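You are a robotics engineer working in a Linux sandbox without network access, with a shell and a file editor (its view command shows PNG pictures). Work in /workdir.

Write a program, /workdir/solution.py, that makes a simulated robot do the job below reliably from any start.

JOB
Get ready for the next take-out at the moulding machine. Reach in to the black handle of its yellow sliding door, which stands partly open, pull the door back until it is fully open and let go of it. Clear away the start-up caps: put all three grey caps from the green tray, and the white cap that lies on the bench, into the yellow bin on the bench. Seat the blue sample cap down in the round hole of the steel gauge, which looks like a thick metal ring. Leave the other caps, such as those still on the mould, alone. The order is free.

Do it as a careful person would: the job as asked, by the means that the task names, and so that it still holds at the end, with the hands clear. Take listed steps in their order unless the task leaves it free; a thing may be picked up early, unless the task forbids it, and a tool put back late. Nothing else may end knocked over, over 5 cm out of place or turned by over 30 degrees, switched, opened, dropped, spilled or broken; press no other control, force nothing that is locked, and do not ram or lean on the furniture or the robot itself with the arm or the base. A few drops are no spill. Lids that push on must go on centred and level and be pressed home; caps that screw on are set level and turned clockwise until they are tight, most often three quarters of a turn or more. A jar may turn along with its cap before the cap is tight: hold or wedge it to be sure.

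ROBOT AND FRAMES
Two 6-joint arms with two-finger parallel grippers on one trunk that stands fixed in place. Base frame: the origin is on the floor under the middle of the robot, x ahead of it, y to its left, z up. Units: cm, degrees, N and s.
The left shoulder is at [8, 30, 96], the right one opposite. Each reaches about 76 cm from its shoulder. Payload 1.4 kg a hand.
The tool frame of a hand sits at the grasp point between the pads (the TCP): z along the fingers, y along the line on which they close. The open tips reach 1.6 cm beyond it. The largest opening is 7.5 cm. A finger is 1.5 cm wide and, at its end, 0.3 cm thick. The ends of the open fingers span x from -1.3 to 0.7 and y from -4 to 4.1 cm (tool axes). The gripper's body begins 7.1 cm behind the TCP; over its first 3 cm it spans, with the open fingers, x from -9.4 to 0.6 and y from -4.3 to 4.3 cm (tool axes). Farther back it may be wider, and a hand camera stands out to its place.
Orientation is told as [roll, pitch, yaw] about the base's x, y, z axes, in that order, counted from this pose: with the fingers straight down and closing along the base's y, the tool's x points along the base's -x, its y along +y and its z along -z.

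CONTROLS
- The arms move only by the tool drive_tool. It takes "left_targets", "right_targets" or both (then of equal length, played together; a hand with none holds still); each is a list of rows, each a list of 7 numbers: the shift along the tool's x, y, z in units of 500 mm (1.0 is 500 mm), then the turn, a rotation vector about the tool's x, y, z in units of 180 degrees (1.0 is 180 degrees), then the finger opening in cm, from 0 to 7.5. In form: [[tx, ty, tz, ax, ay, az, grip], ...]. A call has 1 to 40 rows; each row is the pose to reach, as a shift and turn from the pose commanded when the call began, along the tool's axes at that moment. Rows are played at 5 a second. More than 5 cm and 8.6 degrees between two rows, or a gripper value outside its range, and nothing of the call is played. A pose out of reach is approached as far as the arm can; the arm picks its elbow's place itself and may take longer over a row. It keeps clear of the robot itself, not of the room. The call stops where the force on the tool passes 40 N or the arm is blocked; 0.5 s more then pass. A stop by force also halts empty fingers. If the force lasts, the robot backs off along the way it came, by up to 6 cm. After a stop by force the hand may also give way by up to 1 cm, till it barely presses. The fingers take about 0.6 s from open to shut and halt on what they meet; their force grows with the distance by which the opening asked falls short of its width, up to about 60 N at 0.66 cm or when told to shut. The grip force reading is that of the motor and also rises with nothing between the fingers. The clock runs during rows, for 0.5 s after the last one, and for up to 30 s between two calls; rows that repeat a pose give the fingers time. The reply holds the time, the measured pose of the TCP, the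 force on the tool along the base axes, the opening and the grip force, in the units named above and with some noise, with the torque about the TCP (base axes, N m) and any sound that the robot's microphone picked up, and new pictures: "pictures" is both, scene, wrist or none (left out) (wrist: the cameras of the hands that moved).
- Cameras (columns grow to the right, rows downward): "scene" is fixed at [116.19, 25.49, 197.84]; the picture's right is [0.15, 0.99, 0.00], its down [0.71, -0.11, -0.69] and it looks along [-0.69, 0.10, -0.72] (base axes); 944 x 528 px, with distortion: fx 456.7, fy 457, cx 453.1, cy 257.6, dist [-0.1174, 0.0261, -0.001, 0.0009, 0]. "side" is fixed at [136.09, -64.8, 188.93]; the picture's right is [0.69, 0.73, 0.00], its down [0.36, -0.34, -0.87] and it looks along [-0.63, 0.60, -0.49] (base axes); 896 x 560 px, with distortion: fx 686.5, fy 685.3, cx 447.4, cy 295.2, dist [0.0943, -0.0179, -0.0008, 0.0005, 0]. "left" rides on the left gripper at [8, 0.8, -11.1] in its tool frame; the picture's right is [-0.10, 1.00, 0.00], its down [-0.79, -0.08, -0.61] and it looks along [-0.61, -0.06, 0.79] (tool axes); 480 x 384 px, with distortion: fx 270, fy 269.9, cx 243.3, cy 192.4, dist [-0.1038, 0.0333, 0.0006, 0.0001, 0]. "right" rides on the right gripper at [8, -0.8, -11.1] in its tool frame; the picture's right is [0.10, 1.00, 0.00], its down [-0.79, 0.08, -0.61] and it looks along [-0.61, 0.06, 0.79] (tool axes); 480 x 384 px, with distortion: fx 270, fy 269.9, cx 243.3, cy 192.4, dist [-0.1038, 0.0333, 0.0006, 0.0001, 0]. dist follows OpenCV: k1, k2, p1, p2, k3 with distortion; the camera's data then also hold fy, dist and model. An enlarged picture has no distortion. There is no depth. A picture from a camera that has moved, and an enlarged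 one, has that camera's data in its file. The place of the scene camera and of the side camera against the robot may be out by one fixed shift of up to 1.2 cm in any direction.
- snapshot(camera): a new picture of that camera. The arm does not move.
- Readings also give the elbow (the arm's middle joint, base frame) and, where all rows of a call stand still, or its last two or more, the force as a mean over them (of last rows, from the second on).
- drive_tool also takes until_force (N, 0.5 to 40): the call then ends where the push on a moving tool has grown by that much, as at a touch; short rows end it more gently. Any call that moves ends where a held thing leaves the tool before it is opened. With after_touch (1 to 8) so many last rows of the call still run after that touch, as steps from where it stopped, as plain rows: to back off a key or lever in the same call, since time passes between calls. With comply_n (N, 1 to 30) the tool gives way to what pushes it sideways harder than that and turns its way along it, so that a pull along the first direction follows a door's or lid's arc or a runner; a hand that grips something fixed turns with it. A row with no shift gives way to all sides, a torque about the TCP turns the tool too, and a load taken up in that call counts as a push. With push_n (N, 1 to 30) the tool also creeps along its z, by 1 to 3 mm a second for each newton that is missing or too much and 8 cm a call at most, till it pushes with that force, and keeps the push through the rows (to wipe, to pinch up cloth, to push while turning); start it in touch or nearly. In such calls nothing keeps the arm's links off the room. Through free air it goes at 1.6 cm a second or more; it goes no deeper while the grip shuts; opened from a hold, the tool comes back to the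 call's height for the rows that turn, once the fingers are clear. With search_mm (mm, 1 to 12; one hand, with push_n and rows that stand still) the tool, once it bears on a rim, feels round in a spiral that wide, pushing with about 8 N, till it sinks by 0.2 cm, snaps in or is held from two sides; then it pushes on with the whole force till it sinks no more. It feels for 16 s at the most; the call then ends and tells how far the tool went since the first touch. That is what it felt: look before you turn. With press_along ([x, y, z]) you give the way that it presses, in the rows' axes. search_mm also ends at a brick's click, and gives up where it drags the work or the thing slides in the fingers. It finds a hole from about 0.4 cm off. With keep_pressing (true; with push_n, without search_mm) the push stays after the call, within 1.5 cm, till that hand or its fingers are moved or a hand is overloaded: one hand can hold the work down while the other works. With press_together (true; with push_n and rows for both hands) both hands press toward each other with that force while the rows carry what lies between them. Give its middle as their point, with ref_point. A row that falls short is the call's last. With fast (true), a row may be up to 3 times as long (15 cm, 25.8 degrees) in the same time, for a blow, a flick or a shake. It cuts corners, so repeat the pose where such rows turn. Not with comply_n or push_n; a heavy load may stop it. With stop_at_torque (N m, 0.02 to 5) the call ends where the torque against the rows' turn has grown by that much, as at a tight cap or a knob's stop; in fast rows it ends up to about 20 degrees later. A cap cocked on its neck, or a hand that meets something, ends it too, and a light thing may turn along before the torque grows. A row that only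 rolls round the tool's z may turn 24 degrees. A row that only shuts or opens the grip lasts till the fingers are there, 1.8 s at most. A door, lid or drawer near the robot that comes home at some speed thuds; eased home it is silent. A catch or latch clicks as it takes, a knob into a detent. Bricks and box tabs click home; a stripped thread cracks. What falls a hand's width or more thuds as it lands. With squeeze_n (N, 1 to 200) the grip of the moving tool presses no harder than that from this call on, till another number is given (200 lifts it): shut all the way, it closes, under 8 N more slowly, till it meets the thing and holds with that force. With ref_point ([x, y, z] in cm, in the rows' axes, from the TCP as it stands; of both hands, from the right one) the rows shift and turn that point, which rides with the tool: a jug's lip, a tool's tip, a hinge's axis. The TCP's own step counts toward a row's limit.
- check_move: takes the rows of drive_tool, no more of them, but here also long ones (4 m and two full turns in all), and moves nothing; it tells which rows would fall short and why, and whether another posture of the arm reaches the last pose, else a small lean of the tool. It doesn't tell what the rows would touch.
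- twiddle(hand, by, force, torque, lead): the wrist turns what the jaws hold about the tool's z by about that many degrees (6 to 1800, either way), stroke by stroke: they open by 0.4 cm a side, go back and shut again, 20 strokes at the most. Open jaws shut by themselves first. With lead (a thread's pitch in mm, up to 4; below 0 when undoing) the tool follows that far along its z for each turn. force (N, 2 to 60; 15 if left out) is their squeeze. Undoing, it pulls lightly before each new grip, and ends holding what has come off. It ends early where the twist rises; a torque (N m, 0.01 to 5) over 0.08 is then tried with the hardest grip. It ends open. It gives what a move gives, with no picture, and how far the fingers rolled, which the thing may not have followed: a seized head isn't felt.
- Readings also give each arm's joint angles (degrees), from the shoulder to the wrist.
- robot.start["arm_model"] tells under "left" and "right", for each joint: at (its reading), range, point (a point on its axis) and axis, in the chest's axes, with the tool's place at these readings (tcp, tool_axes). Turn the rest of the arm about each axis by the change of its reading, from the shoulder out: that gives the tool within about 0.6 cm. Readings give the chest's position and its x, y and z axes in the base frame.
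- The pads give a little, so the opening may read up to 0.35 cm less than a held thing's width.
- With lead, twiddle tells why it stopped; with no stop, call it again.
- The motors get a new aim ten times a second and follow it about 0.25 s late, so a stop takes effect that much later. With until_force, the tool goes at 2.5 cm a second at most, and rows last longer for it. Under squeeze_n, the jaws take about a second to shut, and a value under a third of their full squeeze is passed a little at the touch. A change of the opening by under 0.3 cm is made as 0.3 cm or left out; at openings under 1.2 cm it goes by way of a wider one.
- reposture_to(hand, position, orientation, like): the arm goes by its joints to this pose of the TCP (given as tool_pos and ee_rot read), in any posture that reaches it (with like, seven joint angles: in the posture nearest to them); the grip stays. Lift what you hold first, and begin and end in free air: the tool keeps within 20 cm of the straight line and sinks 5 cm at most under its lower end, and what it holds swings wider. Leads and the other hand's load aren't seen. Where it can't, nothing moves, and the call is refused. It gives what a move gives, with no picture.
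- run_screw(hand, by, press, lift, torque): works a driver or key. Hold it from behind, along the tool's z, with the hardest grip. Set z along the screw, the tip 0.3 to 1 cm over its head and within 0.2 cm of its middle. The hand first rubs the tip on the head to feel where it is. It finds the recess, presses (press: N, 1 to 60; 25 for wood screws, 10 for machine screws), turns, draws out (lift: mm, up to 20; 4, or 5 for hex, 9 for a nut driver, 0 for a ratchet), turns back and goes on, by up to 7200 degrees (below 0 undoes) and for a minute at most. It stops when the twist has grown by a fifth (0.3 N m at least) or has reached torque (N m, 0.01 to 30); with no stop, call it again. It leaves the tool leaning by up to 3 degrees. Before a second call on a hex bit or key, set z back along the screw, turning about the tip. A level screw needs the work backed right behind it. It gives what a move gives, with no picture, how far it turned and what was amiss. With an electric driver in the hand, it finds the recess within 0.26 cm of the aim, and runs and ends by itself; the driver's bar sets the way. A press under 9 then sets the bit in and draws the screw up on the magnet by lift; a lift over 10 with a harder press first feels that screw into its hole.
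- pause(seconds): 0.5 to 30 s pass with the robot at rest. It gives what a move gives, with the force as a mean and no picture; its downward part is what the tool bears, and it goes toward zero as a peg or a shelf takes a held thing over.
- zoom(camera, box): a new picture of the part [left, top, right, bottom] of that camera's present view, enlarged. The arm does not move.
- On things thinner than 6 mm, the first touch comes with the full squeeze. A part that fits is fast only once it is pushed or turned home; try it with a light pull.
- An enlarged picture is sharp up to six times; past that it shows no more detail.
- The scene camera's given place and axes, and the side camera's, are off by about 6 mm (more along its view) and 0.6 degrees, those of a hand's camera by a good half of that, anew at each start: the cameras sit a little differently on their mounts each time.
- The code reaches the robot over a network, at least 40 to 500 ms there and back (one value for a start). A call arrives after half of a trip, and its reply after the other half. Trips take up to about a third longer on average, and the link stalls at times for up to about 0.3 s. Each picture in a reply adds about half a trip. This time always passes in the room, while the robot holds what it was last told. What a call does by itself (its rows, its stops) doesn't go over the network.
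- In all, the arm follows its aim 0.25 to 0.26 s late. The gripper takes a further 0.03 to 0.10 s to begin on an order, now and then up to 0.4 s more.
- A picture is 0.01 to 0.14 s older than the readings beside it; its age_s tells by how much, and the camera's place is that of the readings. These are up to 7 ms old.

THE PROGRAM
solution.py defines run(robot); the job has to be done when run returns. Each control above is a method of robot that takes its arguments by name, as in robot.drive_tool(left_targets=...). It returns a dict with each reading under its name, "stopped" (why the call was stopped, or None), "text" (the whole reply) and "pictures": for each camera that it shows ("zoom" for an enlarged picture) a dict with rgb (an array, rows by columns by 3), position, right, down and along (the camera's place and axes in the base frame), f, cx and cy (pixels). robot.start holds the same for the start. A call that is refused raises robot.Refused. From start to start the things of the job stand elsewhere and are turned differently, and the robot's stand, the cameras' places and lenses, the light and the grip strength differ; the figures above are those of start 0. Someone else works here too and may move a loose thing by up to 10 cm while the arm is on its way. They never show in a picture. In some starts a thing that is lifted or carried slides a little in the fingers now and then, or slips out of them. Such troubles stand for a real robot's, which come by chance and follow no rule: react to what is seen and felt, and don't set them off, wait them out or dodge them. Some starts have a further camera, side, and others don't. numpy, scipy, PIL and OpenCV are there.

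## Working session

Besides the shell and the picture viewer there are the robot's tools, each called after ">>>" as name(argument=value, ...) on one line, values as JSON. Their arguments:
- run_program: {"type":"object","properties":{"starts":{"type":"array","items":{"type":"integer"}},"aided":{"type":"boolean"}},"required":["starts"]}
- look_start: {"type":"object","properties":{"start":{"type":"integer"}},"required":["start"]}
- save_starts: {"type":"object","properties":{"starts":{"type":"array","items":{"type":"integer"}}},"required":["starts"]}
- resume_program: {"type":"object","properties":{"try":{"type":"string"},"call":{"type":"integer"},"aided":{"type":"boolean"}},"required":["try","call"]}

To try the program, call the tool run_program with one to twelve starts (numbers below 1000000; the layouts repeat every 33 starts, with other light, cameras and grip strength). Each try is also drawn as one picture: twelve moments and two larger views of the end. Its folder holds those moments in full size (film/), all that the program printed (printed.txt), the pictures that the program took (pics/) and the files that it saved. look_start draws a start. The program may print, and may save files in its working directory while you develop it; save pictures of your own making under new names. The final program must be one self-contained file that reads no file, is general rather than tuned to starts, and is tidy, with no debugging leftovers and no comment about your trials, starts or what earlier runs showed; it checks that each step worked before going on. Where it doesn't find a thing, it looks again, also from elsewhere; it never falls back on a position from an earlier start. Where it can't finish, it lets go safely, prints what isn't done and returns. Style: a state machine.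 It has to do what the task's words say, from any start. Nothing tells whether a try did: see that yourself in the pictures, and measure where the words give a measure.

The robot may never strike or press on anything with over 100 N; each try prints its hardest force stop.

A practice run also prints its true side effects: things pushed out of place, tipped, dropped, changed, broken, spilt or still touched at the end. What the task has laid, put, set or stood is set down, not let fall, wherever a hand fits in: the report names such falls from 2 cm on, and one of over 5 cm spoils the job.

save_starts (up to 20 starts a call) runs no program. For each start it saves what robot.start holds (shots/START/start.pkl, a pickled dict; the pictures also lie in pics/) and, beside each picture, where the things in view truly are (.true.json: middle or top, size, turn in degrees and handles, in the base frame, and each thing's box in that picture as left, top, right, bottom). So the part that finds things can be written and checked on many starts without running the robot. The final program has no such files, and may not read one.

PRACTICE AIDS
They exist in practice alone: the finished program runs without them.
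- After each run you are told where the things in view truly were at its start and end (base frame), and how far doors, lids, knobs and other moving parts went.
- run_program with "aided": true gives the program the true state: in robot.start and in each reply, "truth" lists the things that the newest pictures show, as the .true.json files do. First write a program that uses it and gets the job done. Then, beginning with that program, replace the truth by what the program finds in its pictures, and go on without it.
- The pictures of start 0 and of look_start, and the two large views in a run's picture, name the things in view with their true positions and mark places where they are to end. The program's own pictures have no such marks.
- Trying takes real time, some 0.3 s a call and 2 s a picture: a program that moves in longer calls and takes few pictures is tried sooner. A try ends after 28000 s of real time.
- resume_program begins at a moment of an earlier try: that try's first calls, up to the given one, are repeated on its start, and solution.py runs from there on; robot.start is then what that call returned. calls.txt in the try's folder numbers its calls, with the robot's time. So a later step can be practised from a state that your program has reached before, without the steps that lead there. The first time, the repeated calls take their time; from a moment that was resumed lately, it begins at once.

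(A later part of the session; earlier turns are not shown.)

>>> run_program(starts=[42,62,58,55,34,38,39,40,41,44,46,48], aided=true)

```text
start 42: the program ran to its end; ended at 468 s after 181 calls; force stops 0; side effects: none; picture: runs/022_start42/film.png
truly, at the start (base frame, cm): yellow safety door middle [26.4, 45.6, 151.0], slid to 50.0 (shut 0.0, open 82.0); ribbed cap middle [60.2, 12.5, 75.7], turned 0.0 degrees; yellow regrind bin middle [76.3, -20.8, 79.0], turned -55.0 degrees; ribbed cap middle [66.7, 12.8, 75.7], turned 40.0 degrees; ribbed cap middle [60.4, 6.0, 75.7], turned 80.0 degrees; ribbed cap middle [54.7, 36.2, 75.3], turned 42.0 degrees; bore of the cup gauge top [72.2, 26.0, 74.4], turned 0.0 degrees; ribbed cap middle [57.4, -22.6, 75.3], turned 160.0 degrees; cup gauge middle [72.2, 26.0, 75.0], turned 0.0 degrees; green cap tray middle [70.2, 7.0, 75.7], turned 0.0 degrees
truly, at the end (base frame, cm): yellow safety door middle [-5.6, 45.6, 151.0], slid to 82.0 (shut 0.0, open 82.0); ribbed cap middle [72.9, -15.1, 75.7], turned 15.0 degrees; yellow regrind bin middle [76.0, -20.9, 79.0], turned -55.0 degrees; ribbed cap middle [78.5, -16.2, 75.7], turned -67.0 degrees; ribbed cap middle [72.6, -21.3, 75.7], turned 88.0 degrees; ribbed cap middle [72.1, 25.5, 75.8], turned -29.0 degrees; bore of the cup gauge top [72.2, 25.5, 74.4], turned 1.0 degrees; ribbed cap middle [72.8, -17.0, 78.3], turned -160.0 degrees
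truly, parts that move: yellow safety door slides from 0 (shut) to 820 (open) mm: 500 at the start, 500 to 820 on the way, 820 at the end; left bench drawer slides from 0 (shut) to 360 (open) mm: 0 at the start, 0 to 0 on the way, 0 at the end
Setback in insert_sample: the cap does not go into the hole

start 62: the program ran to its end; ended at 484 s after 189 calls; force stops 0; side effects: ribbed cap was let fall 3 cm into its place; picture: runs/022_start62/film.png
truly, at the start (base frame, cm): yellow safety door middle [21.4, 60.6, 151.0], slid to 50.0 (shut 0.0, open 82.0); ribbed cap middle [62.0, 20.4, 75.7], turned 0.0 degrees; yellow regrind bin middle [73.6, -7.1, 79.0], turned -4.0 degrees; ribbed cap middle [68.5, 20.7, 75.7], turned 40.0 degrees; ribbed cap middle [62.2, 13.9, 75.7], turned 80.0 degrees; ribbed cap middle [61.5, 47.4, 75.3], turned -45.0 degrees; bore of the cup gauge top [74.0, 33.9, 74.4], turned 0.0 degrees; ribbed cap middle [50.0, -13.9, 75.3], turned 0.0 degrees; cup gauge middle [74.0, 33.9, 75.0], turned 0.0 degrees; green cap tray middle [72.0, 14.9, 75.7], turned 0.0 degrees
truly, at the end (base frame, cm): yellow safety door middle [-10.6, 60.6, 151.0], slid to 82.0 (shut 0.0, open 82.0); ribbed cap middle [75.7, -10.7, 75.7], turned 53.0 degrees; yellow regrind bin middle [73.6, -7.1, 79.0], turned -4.0 degrees; ribbed cap middle [70.6, -8.2, 75.7], turned -34.0 degrees; ribbed cap middle [70.2, -10.4, 78.3], turned 25.0 degrees; ribbed cap middle [73.9, 34.2, 75.8], turned -55.0 degrees; bore of the cup gauge top [73.9, 34.2, 74.4], turned 0.0 degrees; ribbed cap middle [73.1, -3.1, 75.7], turned 6.0 degrees
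truly, parts that move: yellow safety door slides from 0 (shut) to 820 (open) mm: 500 at the start, 500 to 820 on the way, 820 at the end; left bench drawer slides from 0 (shut) to 360 (open) mm: 0 at the start, 0 to 0 on the way, 0 at the end; mould cleaner spray button slides from 0 (shut) to 3 (open) mm: -0 at the start, -0 to -0 on the way, -0 at the end

start 58: the program ran to its end; ended at 441 s after 171 calls; force stops 1, the hardest at 40 N; side effects: none; picture: runs/022_start58/film.png
truly, at the start (base frame, cm): yellow safety door middle [26.4, 45.6, 151.0], slid to 50.0 (shut 0.0, open 82.0); ribbed cap middle [56.4, 12.5, 75.7], turned 0.0 degrees; yellow regrind bin middle [74.9, -23.4, 79.0], turned 8.0 degrees; ribbed cap middle [62.9, 12.8, 75.7], turned 40.0 degrees; ribbed cap middle [56.6, 6.0, 75.7], turned 80.0 degrees; ribbed cap middle [64.7, 35.7, 75.3], turned -86.0 degrees; bore of the cup gauge top [68.4, 26.0, 74.4], turned 0.0 degrees; ribbed cap middle [57.7, -17.7, 75.3], turned 162.0 degrees; cup gauge middle [68.4, 26.0, 75.0], turned 0.0 degrees; green cap tray middle [66.4, 7.0, 75.7], turned 0.0 degrees
truly, at the end (base frame, cm): yellow safety door middle [-5.6, 45.6, 151.0], slid to 82.0 (shut 0.0, open 82.0); ribbed cap middle [72.2, -25.6, 75.7], turned -26.0 degrees; yellow regrind bin middle [74.9, -23.4, 79.0], turned 8.0 degrees; ribbed cap middle [78.9, -27.4, 75.7], turned 81.0 degrees; ribbed cap middle [71.7, -19.3, 75.7], turned 77.0 degrees; ribbed cap middle [68.4, 26.1, 75.8], turned -143.0 degrees; bore of the cup gauge top [68.4, 26.2, 74.4], turned 0.0 degrees; ribbed cap middle [79.9, -18.1, 75.7], turned 42.0 degrees
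truly, parts that move: yellow safety door slides from 0 (shut) to 820 (open) mm: 500 at the start, 500 to 820 on the way, 820 at the end; left bench drawer slides from 0 (shut) to 360 (open) mm: 0 at the start, 0 to 0 on the way, 0 at the end

start 55: the program ran to its end; ended at 361 s after 162 calls; force stops 0; side effects: white cap was dropped, not set down; ribbed cap was let fall 6 cm into its place; picture: runs/022_start55/film.png
truly, at the start (base frame, cm): yellow safety door middle [1.4, 70.6, 151.0], slid to 50.0 (shut 0.0, open 82.0); ribbed cap middle [47.4, 37.5, 75.7], turned 0.0 degrees; yellow regrind bin middle [75.8, 6.1, 79.0], turned 152.0 degrees; ribbed cap middle [53.9, 37.8, 75.7], turned 40.0 degrees; ribbed cap middle [47.6, 31.0, 75.7], turned 80.0 degrees; ribbed cap middle [46.8, 61.3, 75.3], turned 162.0 degrees; bore of the cup gauge top [59.4, 51.0, 74.4], turned 0.0 degrees; ribbed cap middle [41.3, -0.7, 75.3], turned 113.0 degrees; green cap tray middle [57.4, 32.0, 75.7], turned 0.0 degrees; cup gauge middle [59.4, 51.0, 75.0], turned 0.0 degrees; left bench drawer middle [60.0, 8.3, 61.6], slid to 0.0 (shut 0.0, open 36.0)
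truly, at the end (base frame, cm): yellow safety door middle [-30.6, 70.6, 151.0], slid to 82.0 (shut 0.0, open 82.0); ribbed cap middle [77.7, 2.1, 81.1], turned 44.0 degrees; yellow regrind bin middle [75.7, 6.1, 79.0], turned 153.0 degrees; ribbed cap middle [78.3, 3.8, 75.7], turned 80.0 degrees; ribbed cap middle [77.8, 2.0, 78.3], turned 124.0 degrees; ribbed cap middle [59.4, 51.0, 75.8], turned 83.0 degrees; bore of the cup gauge top [59.4, 51.0, 74.4], turned 0.0 degrees; ribbed cap middle [73.0, 11.6, 75.7], turned -27.0 degrees
truly, parts that move: yellow safety door slides from 0 (shut) to 820 (open) mm: 500 at the start, 500 to 820 on the way, 820 at the end; left bench drawer slides from 0 (shut) to 360 (open) mm: 0 at the start, 0 to 0 on the way, 0 at the end; bench scale tare button slides from 0 (shut) to 2 (open) mm: -0 at the start, -0 to -0 on the way, -0 at the end; mould cleaner spray button slides from 0 (shut) to 3 (open) mm: -0 at the start, -0 to -0 on the way, -0 at the end
Setback in deliver: the hand does not get down into the bin

start 34: the program ran to its end; ended at 377 s after 156 calls; force stops 0; side effects: none; picture: runs/022_start34/film.png
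truly, at the start (base frame, cm): yellow safety door middle [6.4, 55.6, 151.0], slid to 50.0 (shut 0.0, open 82.0); ribbed cap middle [47.0, 25.6, 75.7], turned 0.0 degrees; yellow regrind bin middle [60.9, -8.5, 79.0], turned 60.0 degrees; ribbed cap middle [53.5, 25.9, 75.7], turned 40.0 degrees; ribbed cap middle [47.2, 19.1, 75.7], turned 80.0 degrees; ribbed cap middle [49.9, 35.5, 75.3], turned 180.0 degrees; bore of the cup gauge top [59.0, 39.1, 74.4], turned 0.0 degrees; ribbed cap middle [38.5, -11.9, 75.3], turned -171.0 degrees; green cap tray middle [57.0, 20.1, 75.7], turned 0.0 degrees; cup gauge middle [59.0, 39.1, 75.0], turned 0.0 degrees; left bench drawer middle [65.0, -6.7, 61.6], slid to 0.0 (shut 0.0, open 36.0)
truly, at the end (base frame, cm): yellow safety door middle [-25.6, 55.6, 151.0], slid to 82.0 (shut 0.0, open 82.0); ribbed cap middle [61.4, -16.5, 75.7], turned 9.0 degrees; yellow regrind bin middle [60.9, -8.5, 79.0], turned 60.0 degrees; ribbed cap middle [63.1, -5.5, 75.7], turned 14.0 degrees; ribbed cap middle [55.5, -9.7, 75.7], turned 104.0 degrees; ribbed cap middle [58.9, 39.3, 75.8], turned 141.0 degrees; bore of the cup gauge top [58.9, 39.3, 74.4], turned 0.0 degrees; ribbed cap middle [61.2, -10.5, 77.0], turned 124.0 degrees
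truly, parts that move: yellow safety door slides from 0 (shut) to 820 (open) mm: 500 at the start, 500 to 820 on the way, 820 at the end; left bench drawer slides from 0 (shut) to 360 (open) mm: 0 at the start, 0 to 0 on the way, 0 at the end; mould cleaner spray button slides from 0 (shut) to 3 (open) mm: -0 at the start, -0 to -0 on the way, -0 at the end

start 38: the program ran to its end; ended at 354 s after 157 calls; force stops 0; side effects: none; picture: runs/022_start38/film.png
truly, at the start (base frame, cm): yellow safety door middle [1.4, 65.6, 151.0], slid to 50.0 (shut 0.0, open 82.0); ribbed cap middle [42.0, 28.1, 75.7], turned 0.0 degrees; yellow regrind bin middle [58.1, -1.7, 79.0], turned -23.0 degrees; ribbed cap middle [48.5, 28.4, 75.7], turned 40.0 degrees; ribbed cap middle [42.2, 21.6, 75.7], turned 80.0 degrees; ribbed cap middle [30.2, 38.1, 75.3], turned 168.0 degrees; bore of the cup gauge top [54.0, 41.6, 74.4], turned 0.0 degrees; ribbed cap middle [38.5, -5.1, 75.3], turned -148.0 degrees; green cap tray middle [52.0, 22.6, 75.7], turned 0.0 degrees; cup gauge middle [54.0, 41.6, 75.0], turned 0.0 degrees; left bench drawer middle [60.0, 3.3, 61.6], slid to 0.0 (shut 0.0, open 36.0)
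truly, at the end (base frame, cm): yellow safety door middle [-30.6, 65.6, 151.0], slid to 82.0 (shut 0.0, open 82.0); ribbed cap middle [62.1, 1.2, 75.7], turned -96.0 degrees; yellow regrind bin middle [58.1, -1.7, 79.0], turned -23.0 degrees; ribbed cap middle [54.6, 4.7, 75.7], turned 17.0 degrees; ribbed cap middle [52.0, -0.7, 75.7], turned 63.0 degrees; ribbed cap middle [53.9, 41.7, 75.8], turned 140.0 degrees; bore of the cup gauge top [53.9, 41.7, 74.4], turned 0.0 degrees; ribbed cap middle [61.5, -6.6, 75.7], turned -94.0 degrees; green cap tray middle [52.0, 22.6, 75.7], turned 0.0 degrees
truly, parts that move: yellow safety door slides from 0 (shut) to 820 (open) mm: 500 at the start, 500 to 820 on the way, 820 at the end; left bench drawer slides from 0 (shut) to 360 (open) mm: 0 at the start, 0 to 0 on the way, 0 at the end; mould cleaner spray button slides from 0 (shut) to 3 (open) mm: -0 at the start, -0 to -0 on the way, -0 at the end

start 39: the program ran to its end; ended at 376 s after 157 calls; force stops 0; side effects: none; picture: runs/022_start39/film.png
truly, at the start (base frame, cm): yellow safety door middle [6.4, 55.6, 151.0], slid to 50.0 (shut 0.0, open 82.0); ribbed cap middle [47.0, 27.0, 75.7], turned 0.0 degrees; yellow regrind bin middle [62.8, -3.7, 79.0], turned -110.0 degrees; ribbed cap middle [53.5, 27.3, 75.7], turned 40.0 degrees; ribbed cap middle [47.2, 20.5, 75.7], turned 80.0 degrees; ribbed cap middle [38.3, 37.7, 75.3], turned -28.0 degrees; bore of the cup gauge top [59.0, 40.5, 74.4], turned 0.0 degrees; ribbed cap middle [44.0, -11.1, 75.3], turned 19.0 degrees; green cap tray middle [57.0, 21.5, 75.7], turned 0.0 degrees; cup gauge middle [59.0, 40.5, 75.0], turned 0.0 degrees; left bench drawer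 middle [65.0, -6.7, 61.6], slid to 0.0 (shut 0.0, open 36.0)
truly, at the end (base frame, cm): yellow safety door middle [-25.6, 55.6, 151.0], slid to 82.0 (shut 0.0, open 82.0); ribbed cap middle [63.6, 0.9, 75.7], turned -9.0 degrees; yellow regrind bin middle [62.7, -3.8, 79.0], turned -110.0 degrees; ribbed cap middle [62.8, -11.1, 75.7], turned 102.0 degrees; ribbed cap middle [58.2, -5.5, 75.7], turned 109.0 degrees; ribbed cap middle [58.9, 40.6, 75.8], turned -21.0 degrees; bore of the cup gauge top [58.9, 40.6, 74.4], turned 0.0 degrees; ribbed cap middle [65.6, -5.5, 75.7], turned 94.0 degrees
truly, parts that move: yellow safety door slides from 0 (shut) to 820 (open) mm: 500 at the start, 500 to 820 on the way, 820 at the end; left bench drawer slides from 0 (shut) to 360 (open) mm: 0 at the start, 0 to 0 on the way, 0 at the end; mould cleaner spray button slides from 0 (shut) to 3 (open) mm: -0 at the start, -0 to -0 on the way, -0 at the end

start 40: the program ran to its end; ended at 322 s after 150 calls; force stops 0; side effects: none; picture: runs/022_start40/film.png
truly, at the start (base frame, cm): yellow safety door middle [1.4, 75.6, 151.0], slid to 50.0 (shut 0.0, open 82.0); ribbed cap middle [42.0, 36.2, 75.7], turned 0.0 degrees; yellow regrind bin middle [57.4, 6.3, 79.0], turned 93.0 degrees; ribbed cap middle [48.5, 36.5, 75.7], turned 40.0 degrees; ribbed cap middle [42.2, 29.7, 75.7], turned 80.0 degrees; ribbed cap middle [33.2, 58.8, 75.3], turned 36.0 degrees; bore of the cup gauge top [54.0, 49.7, 74.4], turned 0.0 degrees; ribbed cap middle [29.7, 19.4, 75.3], turned -62.0 degrees; green cap tray middle [52.0, 30.7, 75.7], turned 0.0 degrees; cup gauge middle [54.0, 49.7, 75.0], turned 0.0 degrees; left bench drawer middle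 [60.0, 13.3, 61.6], slid to 0.0 (shut 0.0, open 36.0)
truly, at the end (base frame, cm): yellow safety door middle [-30.6, 75.6, 151.0], slid to 82.0 (shut 0.0, open 82.0); ribbed cap middle [54.4, 1.3, 75.7], turned -11.0 degrees; yellow regrind bin middle [57.5, 6.3, 79.0], turned 93.0 degrees; ribbed cap middle [53.2, 12.7, 75.7], turned 38.0 degrees; ribbed cap middle [53.2, 6.9, 75.7], turned 86.0 degrees; ribbed cap middle [54.0, 49.5, 75.8], turned -1.0 degrees; bore of the cup gauge top [54.0, 49.5, 74.4], turned 0.0 degrees; ribbed cap middle [61.4, 13.0, 75.7], turned -76.0 degrees; green cap tray middle [52.0, 30.7, 75.7], turned 0.0 degrees
truly, parts that move: yellow safety door slides from 0 (shut) to 820 (open) mm: 500 at the start, 500 to 820 on the way, 820 at the end; left bench drawer slides from 0 (shut) to 360 (open) mm: 0 at the start, 0 to 0 on the way, 0 at the end; mould cleaner spray button slides from 0 (shut) to 3 (open) mm: -0 at the start, -0 to -0 on the way, -0 at the end

start 41: the program ran to its end; ended at 333 s after 149 calls; force stops 0; side effects: none; picture: runs/022_start41/film.png
truly, at the start (base frame, cm): yellow safety door middle [1.4, 70.6, 151.0], slid to 50.0 (shut 0.0, open 82.0); ribbed cap middle [42.0, 33.9, 75.7], turned 0.0 degrees; yellow regrind bin middle [60.7, 4.9, 79.0], turned 19.0 degrees; ribbed cap middle [48.5, 34.2, 75.7], turned 40.0 degrees; ribbed cap middle [42.2, 27.4, 75.7], turned 80.0 degrees; ribbed cap middle [39.8, 51.3, 75.3], turned -167.0 degrees; bore of the cup gauge top [54.0, 47.4, 74.4], turned 0.0 degrees; ribbed cap middle [32.3, 5.0, 75.3], turned -114.0 degrees; green cap tray middle [52.0, 28.4, 75.7], turned 0.0 degrees; cup gauge middle [54.0, 47.4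, 75.0], turned 0.0 degrees; left bench drawer middle [60.0, 8.3, 61.6], slid to 0.0 (shut 0.0, open 36.0)
truly, at the end (base frame, cm): yellow safety door middle [-30.6, 70.6, 151.0], slid to 82.0 (shut 0.0, open 82.0); ribbed cap middle [55.6, 1.2, 75.7], turned -41.0 degrees; yellow regrind bin middle [60.7, 4.9, 79.0], turned 19.0 degrees; ribbed cap middle [53.7, 7.5, 75.7], turned 51.0 degrees; ribbed cap middle [59.4, 7.4, 75.7], turned 101.0 degrees; ribbed cap middle [53.9, 47.5, 75.8], turned -173.0 degrees; bore of the cup gauge top [53.9, 47.5, 74.4], turned 0.0 degrees; ribbed cap middle [65.1, 9.8, 75.7], turned -134.0 degrees; green cap tray middle [52.0, 28.4, 75.7], turned 0.0 degrees
truly, parts that move: yellow safety door slides from 0 (shut) to 820 (open) mm: 500 at the start, 500 to 820 on the way, 820 at the end; left bench drawer slides from 0 (shut) to 360 (open) mm: 0 at the start, 0 to 0 on the way, 0 at the end; bench scale tare button slides from 0 (shut) to 2 (open) mm: -0 at the start, -0 to -0 on the way, -0 at the end; mould cleaner spray button slides from 0 (shut) to 3 (open) mm: -0 at the start, -0 to -0 on the way, -0 at the end

start 44: the program ran to its end; ended at 337 s after 153 calls; force stops 0; side effects: none; picture: runs/022_start44/film.png
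truly, at the start (base frame, cm): yellow safety door middle [1.4, 70.6, 151.0], slid to 50.0 (shut 0.0, open 82.0); ribbed cap middle [42.0, 32.1, 75.7], turned 0.0 degrees; yellow regrind bin middle [56.1, 0.7, 79.0], turned 2.0 degrees; ribbed cap middle [48.5, 32.4, 75.7], turned 40.0 degrees; ribbed cap middle [42.2, 25.6, 75.7], turned 80.0 degrees; ribbed cap middle [30.7, 40.0, 75.3], turned -100.0 degrees; bore of the cup gauge top [54.0, 45.6, 74.4], turned 0.0 degrees; ribbed cap middle [36.7, 8.8, 75.3], turned -114.0 degrees; green cap tray middle [52.0, 26.6, 75.7], turned 0.0 degrees; cup gauge middle [54.0, 45.6, 75.0], turned 0.0 degrees; left bench drawer middle [60.0, 8.3, 61.6], slid to 0.0 (shut 0.0, open 36.0)
truly, at the end (base frame, cm): yellow safety door middle [-30.6, 70.6, 151.0], slid to 82.0 (shut 0.0, open 82.0); ribbed cap middle [55.6, 3.1, 75.7], turned 1.0 degrees; yellow regrind bin middle [56.1, 0.7, 79.0], turned 2.0 degrees; ribbed cap middle [50.1, 4.9, 75.7], turned 39.0 degrees; ribbed cap middle [49.8, -2.2, 75.7], turned 81.0 degrees; ribbed cap middle [53.9, 45.7, 75.8], turned -122.0 degrees; bore of the cup gauge top [53.9, 45.7, 74.4], turned 0.0 degrees; ribbed cap middle [62.1, 4.6, 75.7], turned -158.0 degrees; green cap tray middle [52.0, 26.6, 75.7], turned 0.0 degrees
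truly, parts that move: yellow safety door slides from 0 (shut) to 820 (open) mm: 500 at the start, 500 to 820 on the way, 820 at the end; left bench drawer slides from 0 (shut) to 360 (open) mm: 0 at the start, 0 to 0 on the way, 0 at the end; mould cleaner spray button slides from 0 (shut) to 3 (open) mm: -0 at the start, -0 to -0 on the way, -0 at the end

start 46: the program ran to its end; ended at 406 s after 154 calls; force stops 0; side effects: none; picture: runs/022_start46/film.png
truly, at the start (base frame, cm): yellow safety door middle [6.4, 55.6, 151.0], slid to 50.0 (shut 0.0, open 82.0); ribbed cap middle [37.4, 22.5, 75.7], turned 0.0 degrees; yellow regrind bin middle [53.9, -12.8, 79.0], turned -148.0 degrees; ribbed cap middle [43.9, 22.8, 75.7], turned 40.0 degrees; ribbed cap middle [37.6, 16.0, 75.7], turned 80.0 degrees; ribbed cap middle [32.5, 34.9, 75.3], turned -91.0 degrees; bore of the cup gauge top [49.4, 36.0, 74.4], turned 0.0 degrees; ribbed cap middle [33.4, -7.5, 75.3], turned -145.0 degrees; cup gauge middle [49.4, 36.0, 75.0], turned 0.0 degrees; green cap tray middle [47.4, 17.0, 75.7], turned 0.0 degrees; left bench drawer middle [65.0, -6.7, 61.6], slid to 0.0 (shut 0.0, open 36.0)
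truly, at the end (base frame, cm): yellow safety door middle [-25.6, 55.6, 151.0], slid to 82.0 (shut 0.0, open 82.0); ribbed cap middle [53.6, -11.1, 75.7], turned -57.0 degrees; yellow regrind bin middle [53.9, -12.8, 79.0], turned -148.0 degrees; ribbed cap middle [48.4, -16.5, 75.7], turned 75.0 degrees; ribbed cap middle [59.1, -8.9, 75.7], turned 49.0 degrees; ribbed cap middle [49.4, 35.8, 75.8], turned -118.0 degrees; bore of the cup gauge top [49.4, 35.8, 74.4], turned 1.0 degrees; ribbed cap middle [54.1, -17.4, 75.7], turned -90.0 degrees; cup gauge middle [49.4, 35.8, 75.0], turned 1.0 degrees; green cap tray middle [47.4, 17.0, 75.7], turned 0.0 degrees
truly, parts that move: yellow safety door slides from 0 (shut) to 820 (open) mm: 500 at the start, 500 to 820 on the way, 820 at the end; left bench drawer slides from 0 (shut) to 360 (open) mm: 0 at the start, 0 to 0 on the way, 0 at the end

start 48: the program ran to its end; ended at 373 s after 153 calls; force stops 0; side effects: none; picture: runs/022_start48/film.png
truly, at the start (base frame, cm): yellow safety door middle [1.4, 65.6, 151.0], slid to 50.0 (shut 0.0, open 82.0); ribbed cap middle [38.7, 32.5, 75.7], turned 0.0 degrees; yellow regrind bin middle [61.8, -3.3, 79.0], turned 36.0 degrees; ribbed cap middle [45.2, 32.8, 75.7], turned 40.0 degrees; ribbed cap middle [38.9, 26.0, 75.7], turned 80.0 degrees; ribbed cap middle [38.9, 54.6, 75.3], turned 36.0 degrees; bore of the cup gauge top [50.7, 46.0, 74.4], turned 0.0 degrees; ribbed cap middle [39.6, 2.0, 75.3], turned -177.0 degrees; green cap tray middle [48.7, 27.0, 75.7], turned 0.0 degrees; cup gauge middle [50.7, 46.0, 75.0], turned 0.0 degrees; left bench drawer middle [60.0, 3.3, 61.6], slid to 0.0 (shut 0.0, open 36.0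)
truly, at the end (base frame, cm): yellow safety door middle [-30.6, 65.6, 151.0], slid to 82.0 (shut 0.0, open 82.0); ribbed cap middle [54.7, -2.5, 75.7], turned -13.0 degrees; yellow regrind bin middle [61.8, -3.3, 79.0], turned 36.0 degrees; ribbed cap middle [60.7, -1.9, 75.7], turned -13.0 degrees; ribbed cap middle [67.6, -0.1, 75.7], turned 55.0 degrees; ribbed cap middle [50.6, 46.1, 75.8], turned 27.0 degrees; bore of the cup gauge top [50.6, 46.1, 74.4], turned 0.0 degrees; ribbed cap middle [57.6, -8.5, 75.7], turned -107.0 degrees; green cap tray middle [48.7, 27.0, 75.7], turned 0.0 degrees
truly, parts that move: yellow safety door slides from 0 (shut) to 820 (open) mm: 500 at the start, 500 to 820 on the way, 820 at the end; left bench drawer slides from 0 (shut) to 360 (open) mm: 0 at the start, 0 to 0 on the way, 0 at the end; bench scale tare button slides from 0 (shut) to 2 (open) mm: -0 at the start, -0 to -0 on the way, -0 at the end; mould cleaner spray button slides from 0 (shut) to 3 (open) mm: -0 at the start, -0 to -0 on the way, -0 at the end
```

```bash
cd /workdir; ls; wc -l parts/* src/main.py; ls runs | tail -30
```

```text
build.py
fingers.pkl
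mont.py
parts
pics
rows.npy
runs
shots
solution.py
src
start0
t.py
tab.py
tr.sh
v
   262 parts/1_geometry.py
   463 parts/2_vision.py
   105 parts/3_door.py
   287 parts/4_scene.py
    93 parts/5_arm.py
   317 parts/6_plan.py
   526 parts/7_job.py
  2053 src/main.py
  4106 total
017_start19
017_start22
017_start25
017_start28
017_start9
018_start1
018_start12
018_start19
018_start2
018_start22
018_start25
018_start28
018_start29
018_start4
018_start9
019_start29
020_start29
021_start29
022_start34
022_start38
022_start39
022_start40
022_start41
022_start42
022_start44
022_start46
022_start48
022_start55
022_start58
022_start62
```

```bash
cd /workdir; cat parts/7_job*
```

```text
# ----------------------------------------------------------------------------- the job

START_UP_CAPS = 4
TASKS = {"caps": "put the three grey caps and the white cap into the bin",
         "sample": "seat the blue cap in the gauge",
         "door": "pull the door fully open"}
PATIENCE = 12                           # setbacks after which a task is given up
DOOR_LOOKOUTS = (((36, 26, 114), 42, 65), ((30, 28, 116), 65, 70), ((42, 22, 116), 30, 72))


def nearest_side(point):
    return min(SIDES, key=lambda side: length(SHOULDER[side] - point))


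class Setback(Exception):
    """A step did not work out."""


class Job:
    """The state machine.  Each state is a method that returns the next state, or None at the end."""

    def __init__(self, robot):
        self.robot = robot
        self.arms = {side: Arm(robot, side) for side in SIDES}
        self.scene = Scene(robot.start, self.arms)
        self.side, self.task, self.cap, self.grip, self.seat = "right", "door", None, None, None
        self.done, self.setbacks = set(), Counter()
        self.delivered, self.inspections, self.relayed = 0, 0, set()
        self.fumbles = 0                # setbacks since the cap in the hand was taken
        self.first_places = {}

    def run(self):
        state = self.begin
        while state:
            try:
                state = state()
            except (Setback, self.robot.Refused) as trouble:
                print(f"Setback in {state.__name__}: {trouble}")
                self.setbacks.update((self.task, self.cap))
                self.fumbles += 1
                state = self.recover if self.setbacks[self.task] < 2 * PATIENCE else None
        for task in TASKS:
            if task not in self.done:
                print("Not done:", TASKS[task])

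    # ------------------------------------------------------------------------- moving and looking

    @property
    def arm(self):
        return self.arms[self.side]

    @property
    def planner(self):
        return Planner(self.scene, self.side)

    @property
    def hand(self):
        return self.scene.hands[self.side].pose

    @property
    def held(self):
        """The pose of the cap in the hand, if there is one."""
        return self.scene.held.own if self.scene.held else None

    def travel(self, goal, opening=None, skip=()):
        """Take the hand to a pose along a clear way."""
        self.arm.anchor()
        legs = self.planner.route(goal, max(self.arm.gap, opening or 0), self.held, skip)
        if legs is None:
            raise Setback("no clear way")
        for leg in legs if self.scene.held else [None]:
            if not self.arm.follow(legs if leg is None else [leg], grip=opening):
                raise Setback("the arm was stopped on its way")
            self.check_hold()

    def slide(self, *poses, step=1.0):
        """Take the hand straight from pose to pose, close to things."""
        path = self.planner.line(poses)
        if path is None:
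            raise Setback("out of reach")
        if not self.arm.follow([path], step, free=False):
            raise Setback("the arm was stopped close to its goal")

    def settle(self, goal, tolerance, tries=1):
        """Correct the last millimetres to a pose."""
        for _ in range(tries):
            if length(place(goal - self.hand)) > tolerance and (path := self.planner.line([goal])) is not None:
                self.arm.follow([path], 1.0)

    def rise(self, *heights):
        self.slide(*(self.planner.lifted(self.hand, height) for height in heights))

    def park(self):
        if np.abs(self.arm.joints - PARK[self.side]).max() > 5:
            self.travel(self.scene.hands[self.side].pose_at(PARK[self.side]))

    def use(self, side):
        """Work with one arm, the other being out of the way."""
        if side != self.side:
            self.park()
            self.side = side

    def view(self):
        return self.scene.view(self.side, self.robot.snapshot(camera=self.side)["pictures"][self.side])

    def look(self, focus=None):
        self.scene.observe(self.view(), focus)

    def look_at(self, thing, distance=27.0):
        """Look at a thing from above, and from other sides if it does not show; tells whether it is seen."""
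        for aside in (0, 35, -35):
            goal = self.planner.lookout(thing.place + thing.shape.height / 2 * UP, self.arm.gap, self.held, distance, aside)
            if goal is not None:
                self.travel(goal)
                self.look(thing)
                if thing.seen or thing.lost:
                    break
        return thing.seen

    def check_on(self, cap, distance=27.0):
        """Tell by a close look whether a cap is there, and write it off if it is not."""
        if not self.look_at(cap, distance):
            cap.lost = True
            self.scene.decoys.append(cap.place)
        return cap.seen

    def survey(self):
        """Look at the bench with the fixed cameras."""
        x0, x1, y0, y1 = WORK_AREA
        corners = block((x0, x1), (y0, min(y1, self.scene.door.wall)), (BENCH, BENCH + BIN.height))
        for name, picture in self.robot.start["pictures"].items():
            if name not in SIDES:
                pixels = np.clip(View(picture, self.scene.cameras[name]).project(corners), 0, picture["rgb"].shape[1::-1])
                box = np.r_[pixels.min(0), pixels.max(0)].astype(int).tolist()
                self.scene.observe(self.scene.view(name, self.robot.zoom(camera=name, box=box)["pictures"]["zoom"]))

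    def seek(self, find, name):
        """What find() gives, after looking with the fixed cameras and then all over the bench if it gives nothing."""
        if not find():
            self.park()
            self.survey()
        spots = [np.array([x, y, BENCH]) for y in (52, 32, 12, -6, -24) for x in (38, 62) if y < self.scene.door.wall - 5]
        for spot in spots:
            if find():
                break
            if not self.scene.held:
                self.use(nearest_side(spot))
            if (goal := self.planner.lookout(spot, self.arm.gap, self.held, 33.0)) is not None:
                self.travel(goal)
                self.look()
        if not find():
            self.setbacks[self.task] += PATIENCE // 3
            raise Setback(f"{name} is not to be seen")
        return find()

    def known(self, kind):
        return self.seek(lambda: self.scene.one(kind), f"the {kind}")

    def check_hold(self):
        """Make sure that a cap in the hand is still there."""
        if self.scene.held and not self.grip.gaps[0] < self.arm.gap < self.grip.gaps[1]:
            self.cap = self.scene.let_go(self.side)
            self.cap.fallen = True
            raise Setback("the cap has slipped from the fingers")

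    def release(self):
        self.check_hold()
        self.arm.open(self.grip.released)
        return self.scene.let_go(self.side)

    # ------------------------------------------------------------------------- states: the whole

    def begin(self):
        for name, picture in sorted(self.robot.start["pictures"].items(), key=lambda item: item[0] in SIDES):
            self.scene.observe(self.scene.view(name, picture))
        return self.find_door

    def find_door(self):
        """The door also tells where the machine is, so it is sought first."""
        self.use("left")
        for at, heading, lean in DOOR_LOOKOUTS:
            self.travel(pose(at, hand_axes(heading, lean)))
            if self.scene.door.observe(self.view()):
                self.first_places.setdefault("door", self.scene.door.place)
                for thing in self.scene.things:
                    thing.lost |= thing.place[1] > self.scene.door.wall - 2
                return self.choose
        raise Setback("the door is not to be seen")

    def choose(self):
        if not self.scene.door.found:
            return self.find_door if self.setbacks["door"] < 3 else self.finish
        for self.task, state in zip(TASKS, (self.find_start_up_cap, self.pick_sample, self.grip_handle)):
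            if self.task not in self.done and self.setbacks[self.task] < PATIENCE:
                return state
        self.task = "end"
        return self.inspect if self.setbacks["end"] < 3 else None

    def recover(self):
        """Get clear of whatever the hand is close to, and go on."""
        self.arm.relax()
        if self.task == "door" and self.scene.door.found:
            self.leave_handle()
        elif not self.scene.held and self.arm.grip < PINCHES[0].opening:
            self.arm.open(min(self.arm.gap + 1.5, WIDEST))
        if self.hand[2, 3] < BENCH + BIN.height + 3:
            self.rise(2.0, min(BENCH + BIN.height + 4 - self.hand[2, 3], 11.0) + 1)
        self.check_hold()
        if not self.scene.held:
            return self.choose
        if self.setbacks[self.task] >= PATIENCE or self.fumbles >= 3:
            return self.set_aside if self.fumbles < 7 else self.lower_cap
        return self.deliver if self.task == "caps" else self.offer_sample

    def inspect(self):
        """Make sure that the work on the bench still holds."""
        self.park()
        self.survey()
        self.inspections += 1
        before, gauge, blue = set(self.done), self.scene.one("gauge"), self.scene.one("blue")
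        if gauge and blue and not gauge.holds(blue.place, -3.0):
            self.done.discard("sample")
        for cap in self.scene.all("plain") if self.scene.most_in_bin < START_UP_CAPS else []:
            self.use(nearest_side(cap.place))
            if self.check_on(cap):
                self.done.discard("caps")
                self.delivered = min(self.delivered, START_UP_CAPS - 1)
        return self.choose if self.done != before and self.inspections < 3 else self.finish

    def lower_cap(self):
        """The last resort with a cap in the hand: let it down where the hand is, as far as there is room."""
        points = np.vstack([carry(self.hand @ self.held, CAP_POINTS), carry(self.hand, hand_points(self.grip.released))])
        self.settle(shifted(self.hand, min(self.planner.rise_needed(points[None], 0.5)[0], 0) * UP), 0.3)
        self.release()
        return self.recover

    def finish(self):
        self.park()

    # ------------------------------------------------------------------------- states: taking a cap

    def cleared(self):
        return max(self.delivered, self.scene.most_in_bin) >= START_UP_CAPS

    def find_start_up_cap(self):
        """Choose the cap to take next: a sure one that has given no trouble, from the tray's middle outward."""
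        box = self.known("bin")
        if self.cap in self.scene.all("plain") and self.cap.fallen and not self.cap.seen:
            if not self.check_on(self.cap, 32.0) and box.holds(self.cap.place):
                self.scene.leave_in_bin(self.cap, self.cap.place)
                self.delivered += 1
        self.seek(lambda: self.cleared() or self.scene.one("plain"), "a start-up cap")
        if self.cleared():
            self.done.add("caps")
            return self.choose
        middle = (self.scene.one("tray") or box).place
        self.cap = min(self.scene.all("plain"), key=lambda cap: (self.setbacks[cap] // 2, cap.doubtful, length(cap.place - middle)))
        return self.pick_start_up_cap

    def pick_start_up_cap(self):
        """Take the cap with the arm and grip that get it into the bin most easily."""
        options = []
        grips = [CLASP] + PINCHES if self.cap.fallen else PINCHES
        for side in sorted(SIDES, key=lambda side: length(SHOULDER[side] - self.cap.place) - 8 * (side == self.side)):
            planner = Planner(self.scene, side)
            for wish, grip in product(((15.0, 0.3), (38.0, 2.0)), grips):
                cost, heading, lean = planner.grasp(self.cap, grip, *wish)
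                if cost < 45 and not (options and min(options)[0] < 7):
                    drop = planner.drop(inverse(grip.pose(np.zeros(3), heading, lean)), grip.released)[0]
                    blind = 40 * (self.cap.fallen and grip is not CLASP)
                    options.append((cost + min(drop, 55 - lean / 8) + blind, side, grip, (lean, 2.0)))
        if not options:
            self.use(nearest_side(self.cap.place))
            self.check_on(self.cap)
            raise Setback("no grasp for the cap")
        _, side, self.grip, wish = min(options)
        self.use(side)
        self.take(wish)
        return self.deliver

    def pick_sample(self):
        side, self.cap = nearest_side(self.known("gauge").place), self.known("blue")
        if self.scene.sample_rise() < np.inf:
            self.use(side)
            return self.press_sample
        self.grip = HIGH_CLASP._replace(depth=0.45) if self.scene.perched(self.cap.place) else HIGH_CLASP
        wish = (15.0, 0.3, self.scene.one("gauge"))
        if Planner(self.scene, side).grasp(self.cap, self.grip, *wish)[0] > 45 and self.cap.seen:
            return self.free_sample
        self.use(side)
        self.take(wish)
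        return self.offer_sample

    def free_sample(self):
        """Take the blue cap in any way from a place where it cannot be clasped for seating."""
        cost, side, self.grip = min((Planner(self.scene, side).grasp(self.cap, grip)[0], side, grip)
                                    for side in SIDES for grip in [CLASP] + PINCHES)
        if cost > 45:
            self.check_on(self.cap)
            raise Setback("no grasp for the cap")
        self.use(side)
        self.take(())
        return self.set_aside

    def take(self, wish):
        """Grasp the chosen cap, looking again at each step nearer, and lift it."""
        cap, grip, planned = self.cap, self.grip, None
        if not self.check_on(cap):
            raise Setback("the cap is no longer at its place")
        for _ in range(4):
            if planned is not None and length(cap.place - planned) < 1.0:
                break
            planned = cap.place
            cost, heading, lean = self.planner.grasp(cap, grip, *wish)
            if cost > 50:
                raise Setback("no grasp for the cap where it is now")
            self.travel(self.planner.lifted(grip.pose(cap.place, heading, lean), 4.5), grip.opening)
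            self.look(cap)
            if not cap.seen and not self.look_at(cap):
                raise Setback("the cap is no longer at its place")
        goal = grip.pose(cap.place, heading, lean)
        self.slide(self.planner.lifted(goal, 2.5), goal, step=0.7)
        self.settle(goal, 0.15, 2)
        if self.hand[2, 3] - goal[2, 3] > 0.5:
            cap.fallen = True
            raise Setback("the fingers do not get down beside the cap")
        self.arm.shut(grip.squeeze)
        if not grip.gaps[0] < self.arm.gap < grip.gaps[1]:
            raise Setback("the fingers have missed the cap")
        self.scene.take(cap, self.side, grip.aside)
        self.fumbles = 0
        self.rise(2.0, 4.5)
        self.check_hold()

    # ------------------------------------------------------------------------- states: clearing caps away

    def deliver(self):
        box = self.known("bin")
        if self.scene.held not in self.relayed and self.other_arm_is_better():
            return self.set_aside
        if not self.look_at(box, 30.0):
            raise Setback("the bin is no longer at its place")
        for _ in range(3):
            planned, held = box.pose, self.held
            cost, goal = self.planner.drop(held, self.grip.released, 1.0 + 0.35 * self.fumbles)
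            if cost > 150:
                raise Setback("no way into the bin")
            self.travel(self.planner.lifted(goal, SHAFT[-1]))
            self.look(box)
            if box.lost:
                raise Setback("the bin is no longer at its place")
            if length(carry(box.pose, BIN.plan) - carry(planned, BIN.plan)).max() + length(place(self.held - held)) < 0.8:
                break
        goal = box.pose @ inverse(planned) @ goal
        self.slide(*(self.planner.lifted(goal, height) for height in SHAFT[-2:0:-1]), goal)
        fall = (carry(self.hand @ self.held, MIDDLE) - MIDDLE)[0, 2] - BENCH - BIN.floor
        rim = BIN.clearance(carry(inverse(box.pose) @ self.hand, hand_points(self.grip.released))).min()
        if fall > 4.3 and self.hand[2, 3] - goal[2, 3] > 0.6 and rim < 0.7:
            raise Setback("the hand does not get down into the bin")
        cap = self.release()
        self.scene.leave_in_bin(cap, cap.place)
        self.delivered += 1
        self.rise(*SHAFT[1:])
        self.look()
        return self.choose

    def other_arm_is_better(self):
        """Whether this arm can hardly set a cap down in the bin, while the other one can."""
        own = self.planner.drop(self.held, self.grip.released)[0]
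        other = Planner(self.scene, self.planner.other)
        return own > 45 and any(other.drop(inverse(grip.pose(np.zeros(3), 0, 38)), grip.released)[0] < own - 15
                                for grip in PINCHES)

    def set_aside(self):
        """Stand the cap on the bench, in easy reach of the arm that is to take it next."""
        self.relayed.add(self.scene.held)
        if self.task == "sample":
            taker = nearest_side(self.scene.one("gauge").place) if self.scene.one("gauge") else self.side
        else:
            taker = self.planner.other if self.scene.one("bin") and self.other_arm_is_better() else self.side
        for _ in range(2):
            goal = self.planner.stand(self.held, self.grip.released, SHOULDER[taker], 55.0)
            if goal is None:
                raise Setback("no place to stand the cap")
            self.travel(self.planner.lifted(goal, 6.0))
            self.look()
            if self.planner.room(goal[None], self.grip.released, self.held)[0] > 0.5:
                break
        self.slide(self.planner.lifted(goal, 3.0), goal, step=0.7)
        self.release()
        self.rise(2.5, 5.0)
        return self.choose

    # ------------------------------------------------------------------------- states: the sample cap

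    def seating(self):
        return self.planner.seating(self.held, *self.seat)

    def offer_sample(self):
        """Bring the cap close over the gauge, canted."""
        gauge = self.known("gauge")
        if not self.look_at(gauge, 25.0):
            raise Setback("the gauge is no longer at its place")
        home = self.first_places.setdefault("gauge", gauge.place)
        for _ in range(3):
            planned, self.seat = gauge.place, self.planner.seat(self.held, home)
            if self.seat is None:
                raise Setback("no way into the gauge")
            self.travel(self.planner.lifted(self.seating()[0], 2.5))
            self.look(gauge)
            if not gauge.seen:
                raise Setback("the gauge is no longer at its place")
            if length(gauge.place - planned) < 1.5:
                break
        return self.insert_sample

    def insert_sample(self):
        gauge = self.scene.one("gauge")
        self.slide(self.seating()[0], step=0.5)
        self.check_hold()
        self.look(gauge)
        if not (gauge.seen and self.scene.held.seen):
            raise Setback("the cap and the gauge are not both to be seen")
        stages = self.seating()
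        if length(place(stages[0] - self.hand)) > 1.0:
            raise Setback("the cap is not over the hole")
        self.slide(stages[1], step=0.3)
        self.settle(stages[1], 0.15)
        way, firmness = spin(2, sum(self.seat))[:, 0], 1 + 0.15 * self.fumbles
        forces = [firmness * (along * way - down * UP) for *_, along, down in SEATING]
        self.slide(*map(self.planner.pressing, stages[2:], forces[2:]), step=0.35)
        self.check_hold()
        gauge.loosen((1.0, 1.0, 0))
        self.look(gauge)
        if carry(self.hand @ self.held, CAP.plan)[:, 2].max() > gauge.place[2] + GAUGE.height - 0.3:
            raise Setback("the cap does not go into the hole")
        self.arm.relax()
        self.release()
        self.rise(2.0, 5.0)
        return self.check_sample

    def check_sample(self):
        """Measure from close by, and from other sides if need be, that the cap stands on the floor of the hole."""
        gauge = self.known("gauge")
        self.look(gauge)
        for aside in (0, 30, -30):
            if (goal := self.planner.lookout(gauge.place + UP, self.arm.gap, None, 20.0, aside)) is not None:
                self.travel(goal)
                self.scene.put(self.cap, self.cap.pose, 1.0)
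                self.look(gauge)
                if gauge.seen and self.cap.seen and abs(self.scene.sample_rise()) < 0.4:
                    self.done.add("sample")
                    return self.choose
        raise Setback("the cap is not seated")

    def press_sample(self):
        """Push a cap that is in the hole down onto its floor with the shut fingers."""
        goal = self.planner.press(self.cap)
        self.travel(self.planner.lifted(goal, 6.0), 0.0)
        self.look(self.cap)
        if self.scene.sample_rise() < np.inf:
            goal = self.planner.press(self.cap)
            self.slide(self.planner.lifted(goal, 3.5), shifted(goal, -2.0 * UP), step=0.5)
            self.scene.put(self.cap, self.cap.pose, 1.0)
            self.arm.relax()
            self.rise(3.0, 7.0)
        self.arm.open(WIDEST)
        return self.check_sample

    # ------------------------------------------------------------------------- states: the door

    def grip_handle(self):
        self.use("left")
        door, goal = self.scene.door, self.planner.pull()
        if goal is None:
            raise Setback("the arm cannot follow the door")
        on_door = inverse(door.pose) @ goal
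        for back in (17.0, 8.0):
            self.travel(pose(door.place) @ on_door @ pose((0, 0, -back)), HANDLE_OPENING)
            if not door.observe(self.view()):
                door.found = False
                raise Setback("the handle is not to be seen")
        goal = pose(door.place) @ on_door
        self.slide(goal @ pose((0, 0, -4.0)), goal)
        self.settle(goal, 0.25)
        self.arm.shut(40.0)
        if not HANDLE_GAPS[0] < self.arm.gap < HANDLE_GAPS[1]:
            raise Setback("the fingers have missed the handle")
        return self.pull_door

    def pull_door(self):
        """Pull in short steps until the hand no longer follows and the force has risen well over the door's drag."""
        arm, door = self.arm, self.scene.door
        start, handle, drag, stalls = arm.pose[0, 3], door.place, [20.0], 1
        while True:
            before, step = arm.pose[0, 3], 0.45 if stalls else 0.9
            free = arm.drive([shifted(arm.aim, (-step * share, 0, 0)) for share in (0.5, 1.0)])
            door.reset(pose(handle + (arm.pose[0, 3] - start, 0, 0)), 1.0)
            stalls = stalls + 1 if before - arm.pose[0, 3] < 0.7 * step else 0
            if not HANDLE_GAPS[0] < arm.gap < HANDLE_GAPS[1]:
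                raise Setback("the handle has slipped from the fingers")
            if not free or stalls and arm.force[0] > np.median(drag) + (11 if stalls > 1 else 17):
                break
            if joint_room(solve_arm(self.side, arm.aim)) < -1:
                raise Setback("the arm cannot follow the door any further")
            drag += [] if stalls else [arm.force[0]]
        arm.relax()
        stop = self.hand[0, 3]
        self.leave_handle()
        if not door.observe(self.view()) or door.place[0] > stop + 1.5:
            raise Setback("the door has not stayed at its stop")
        if stop > self.first_places["door"][0] - 8:
            raise Setback("the door does not move")
        self.done.add("door")
        return self.choose

    def leave_handle(self):
        if length(place(self.hand)[:2] - self.scene.door.place[:2]) < 5:
            self.arm.open(HANDLE_OPENING)
            self.slide(self.planner.retreat())


def run(robot):
    Job(robot).run()
```

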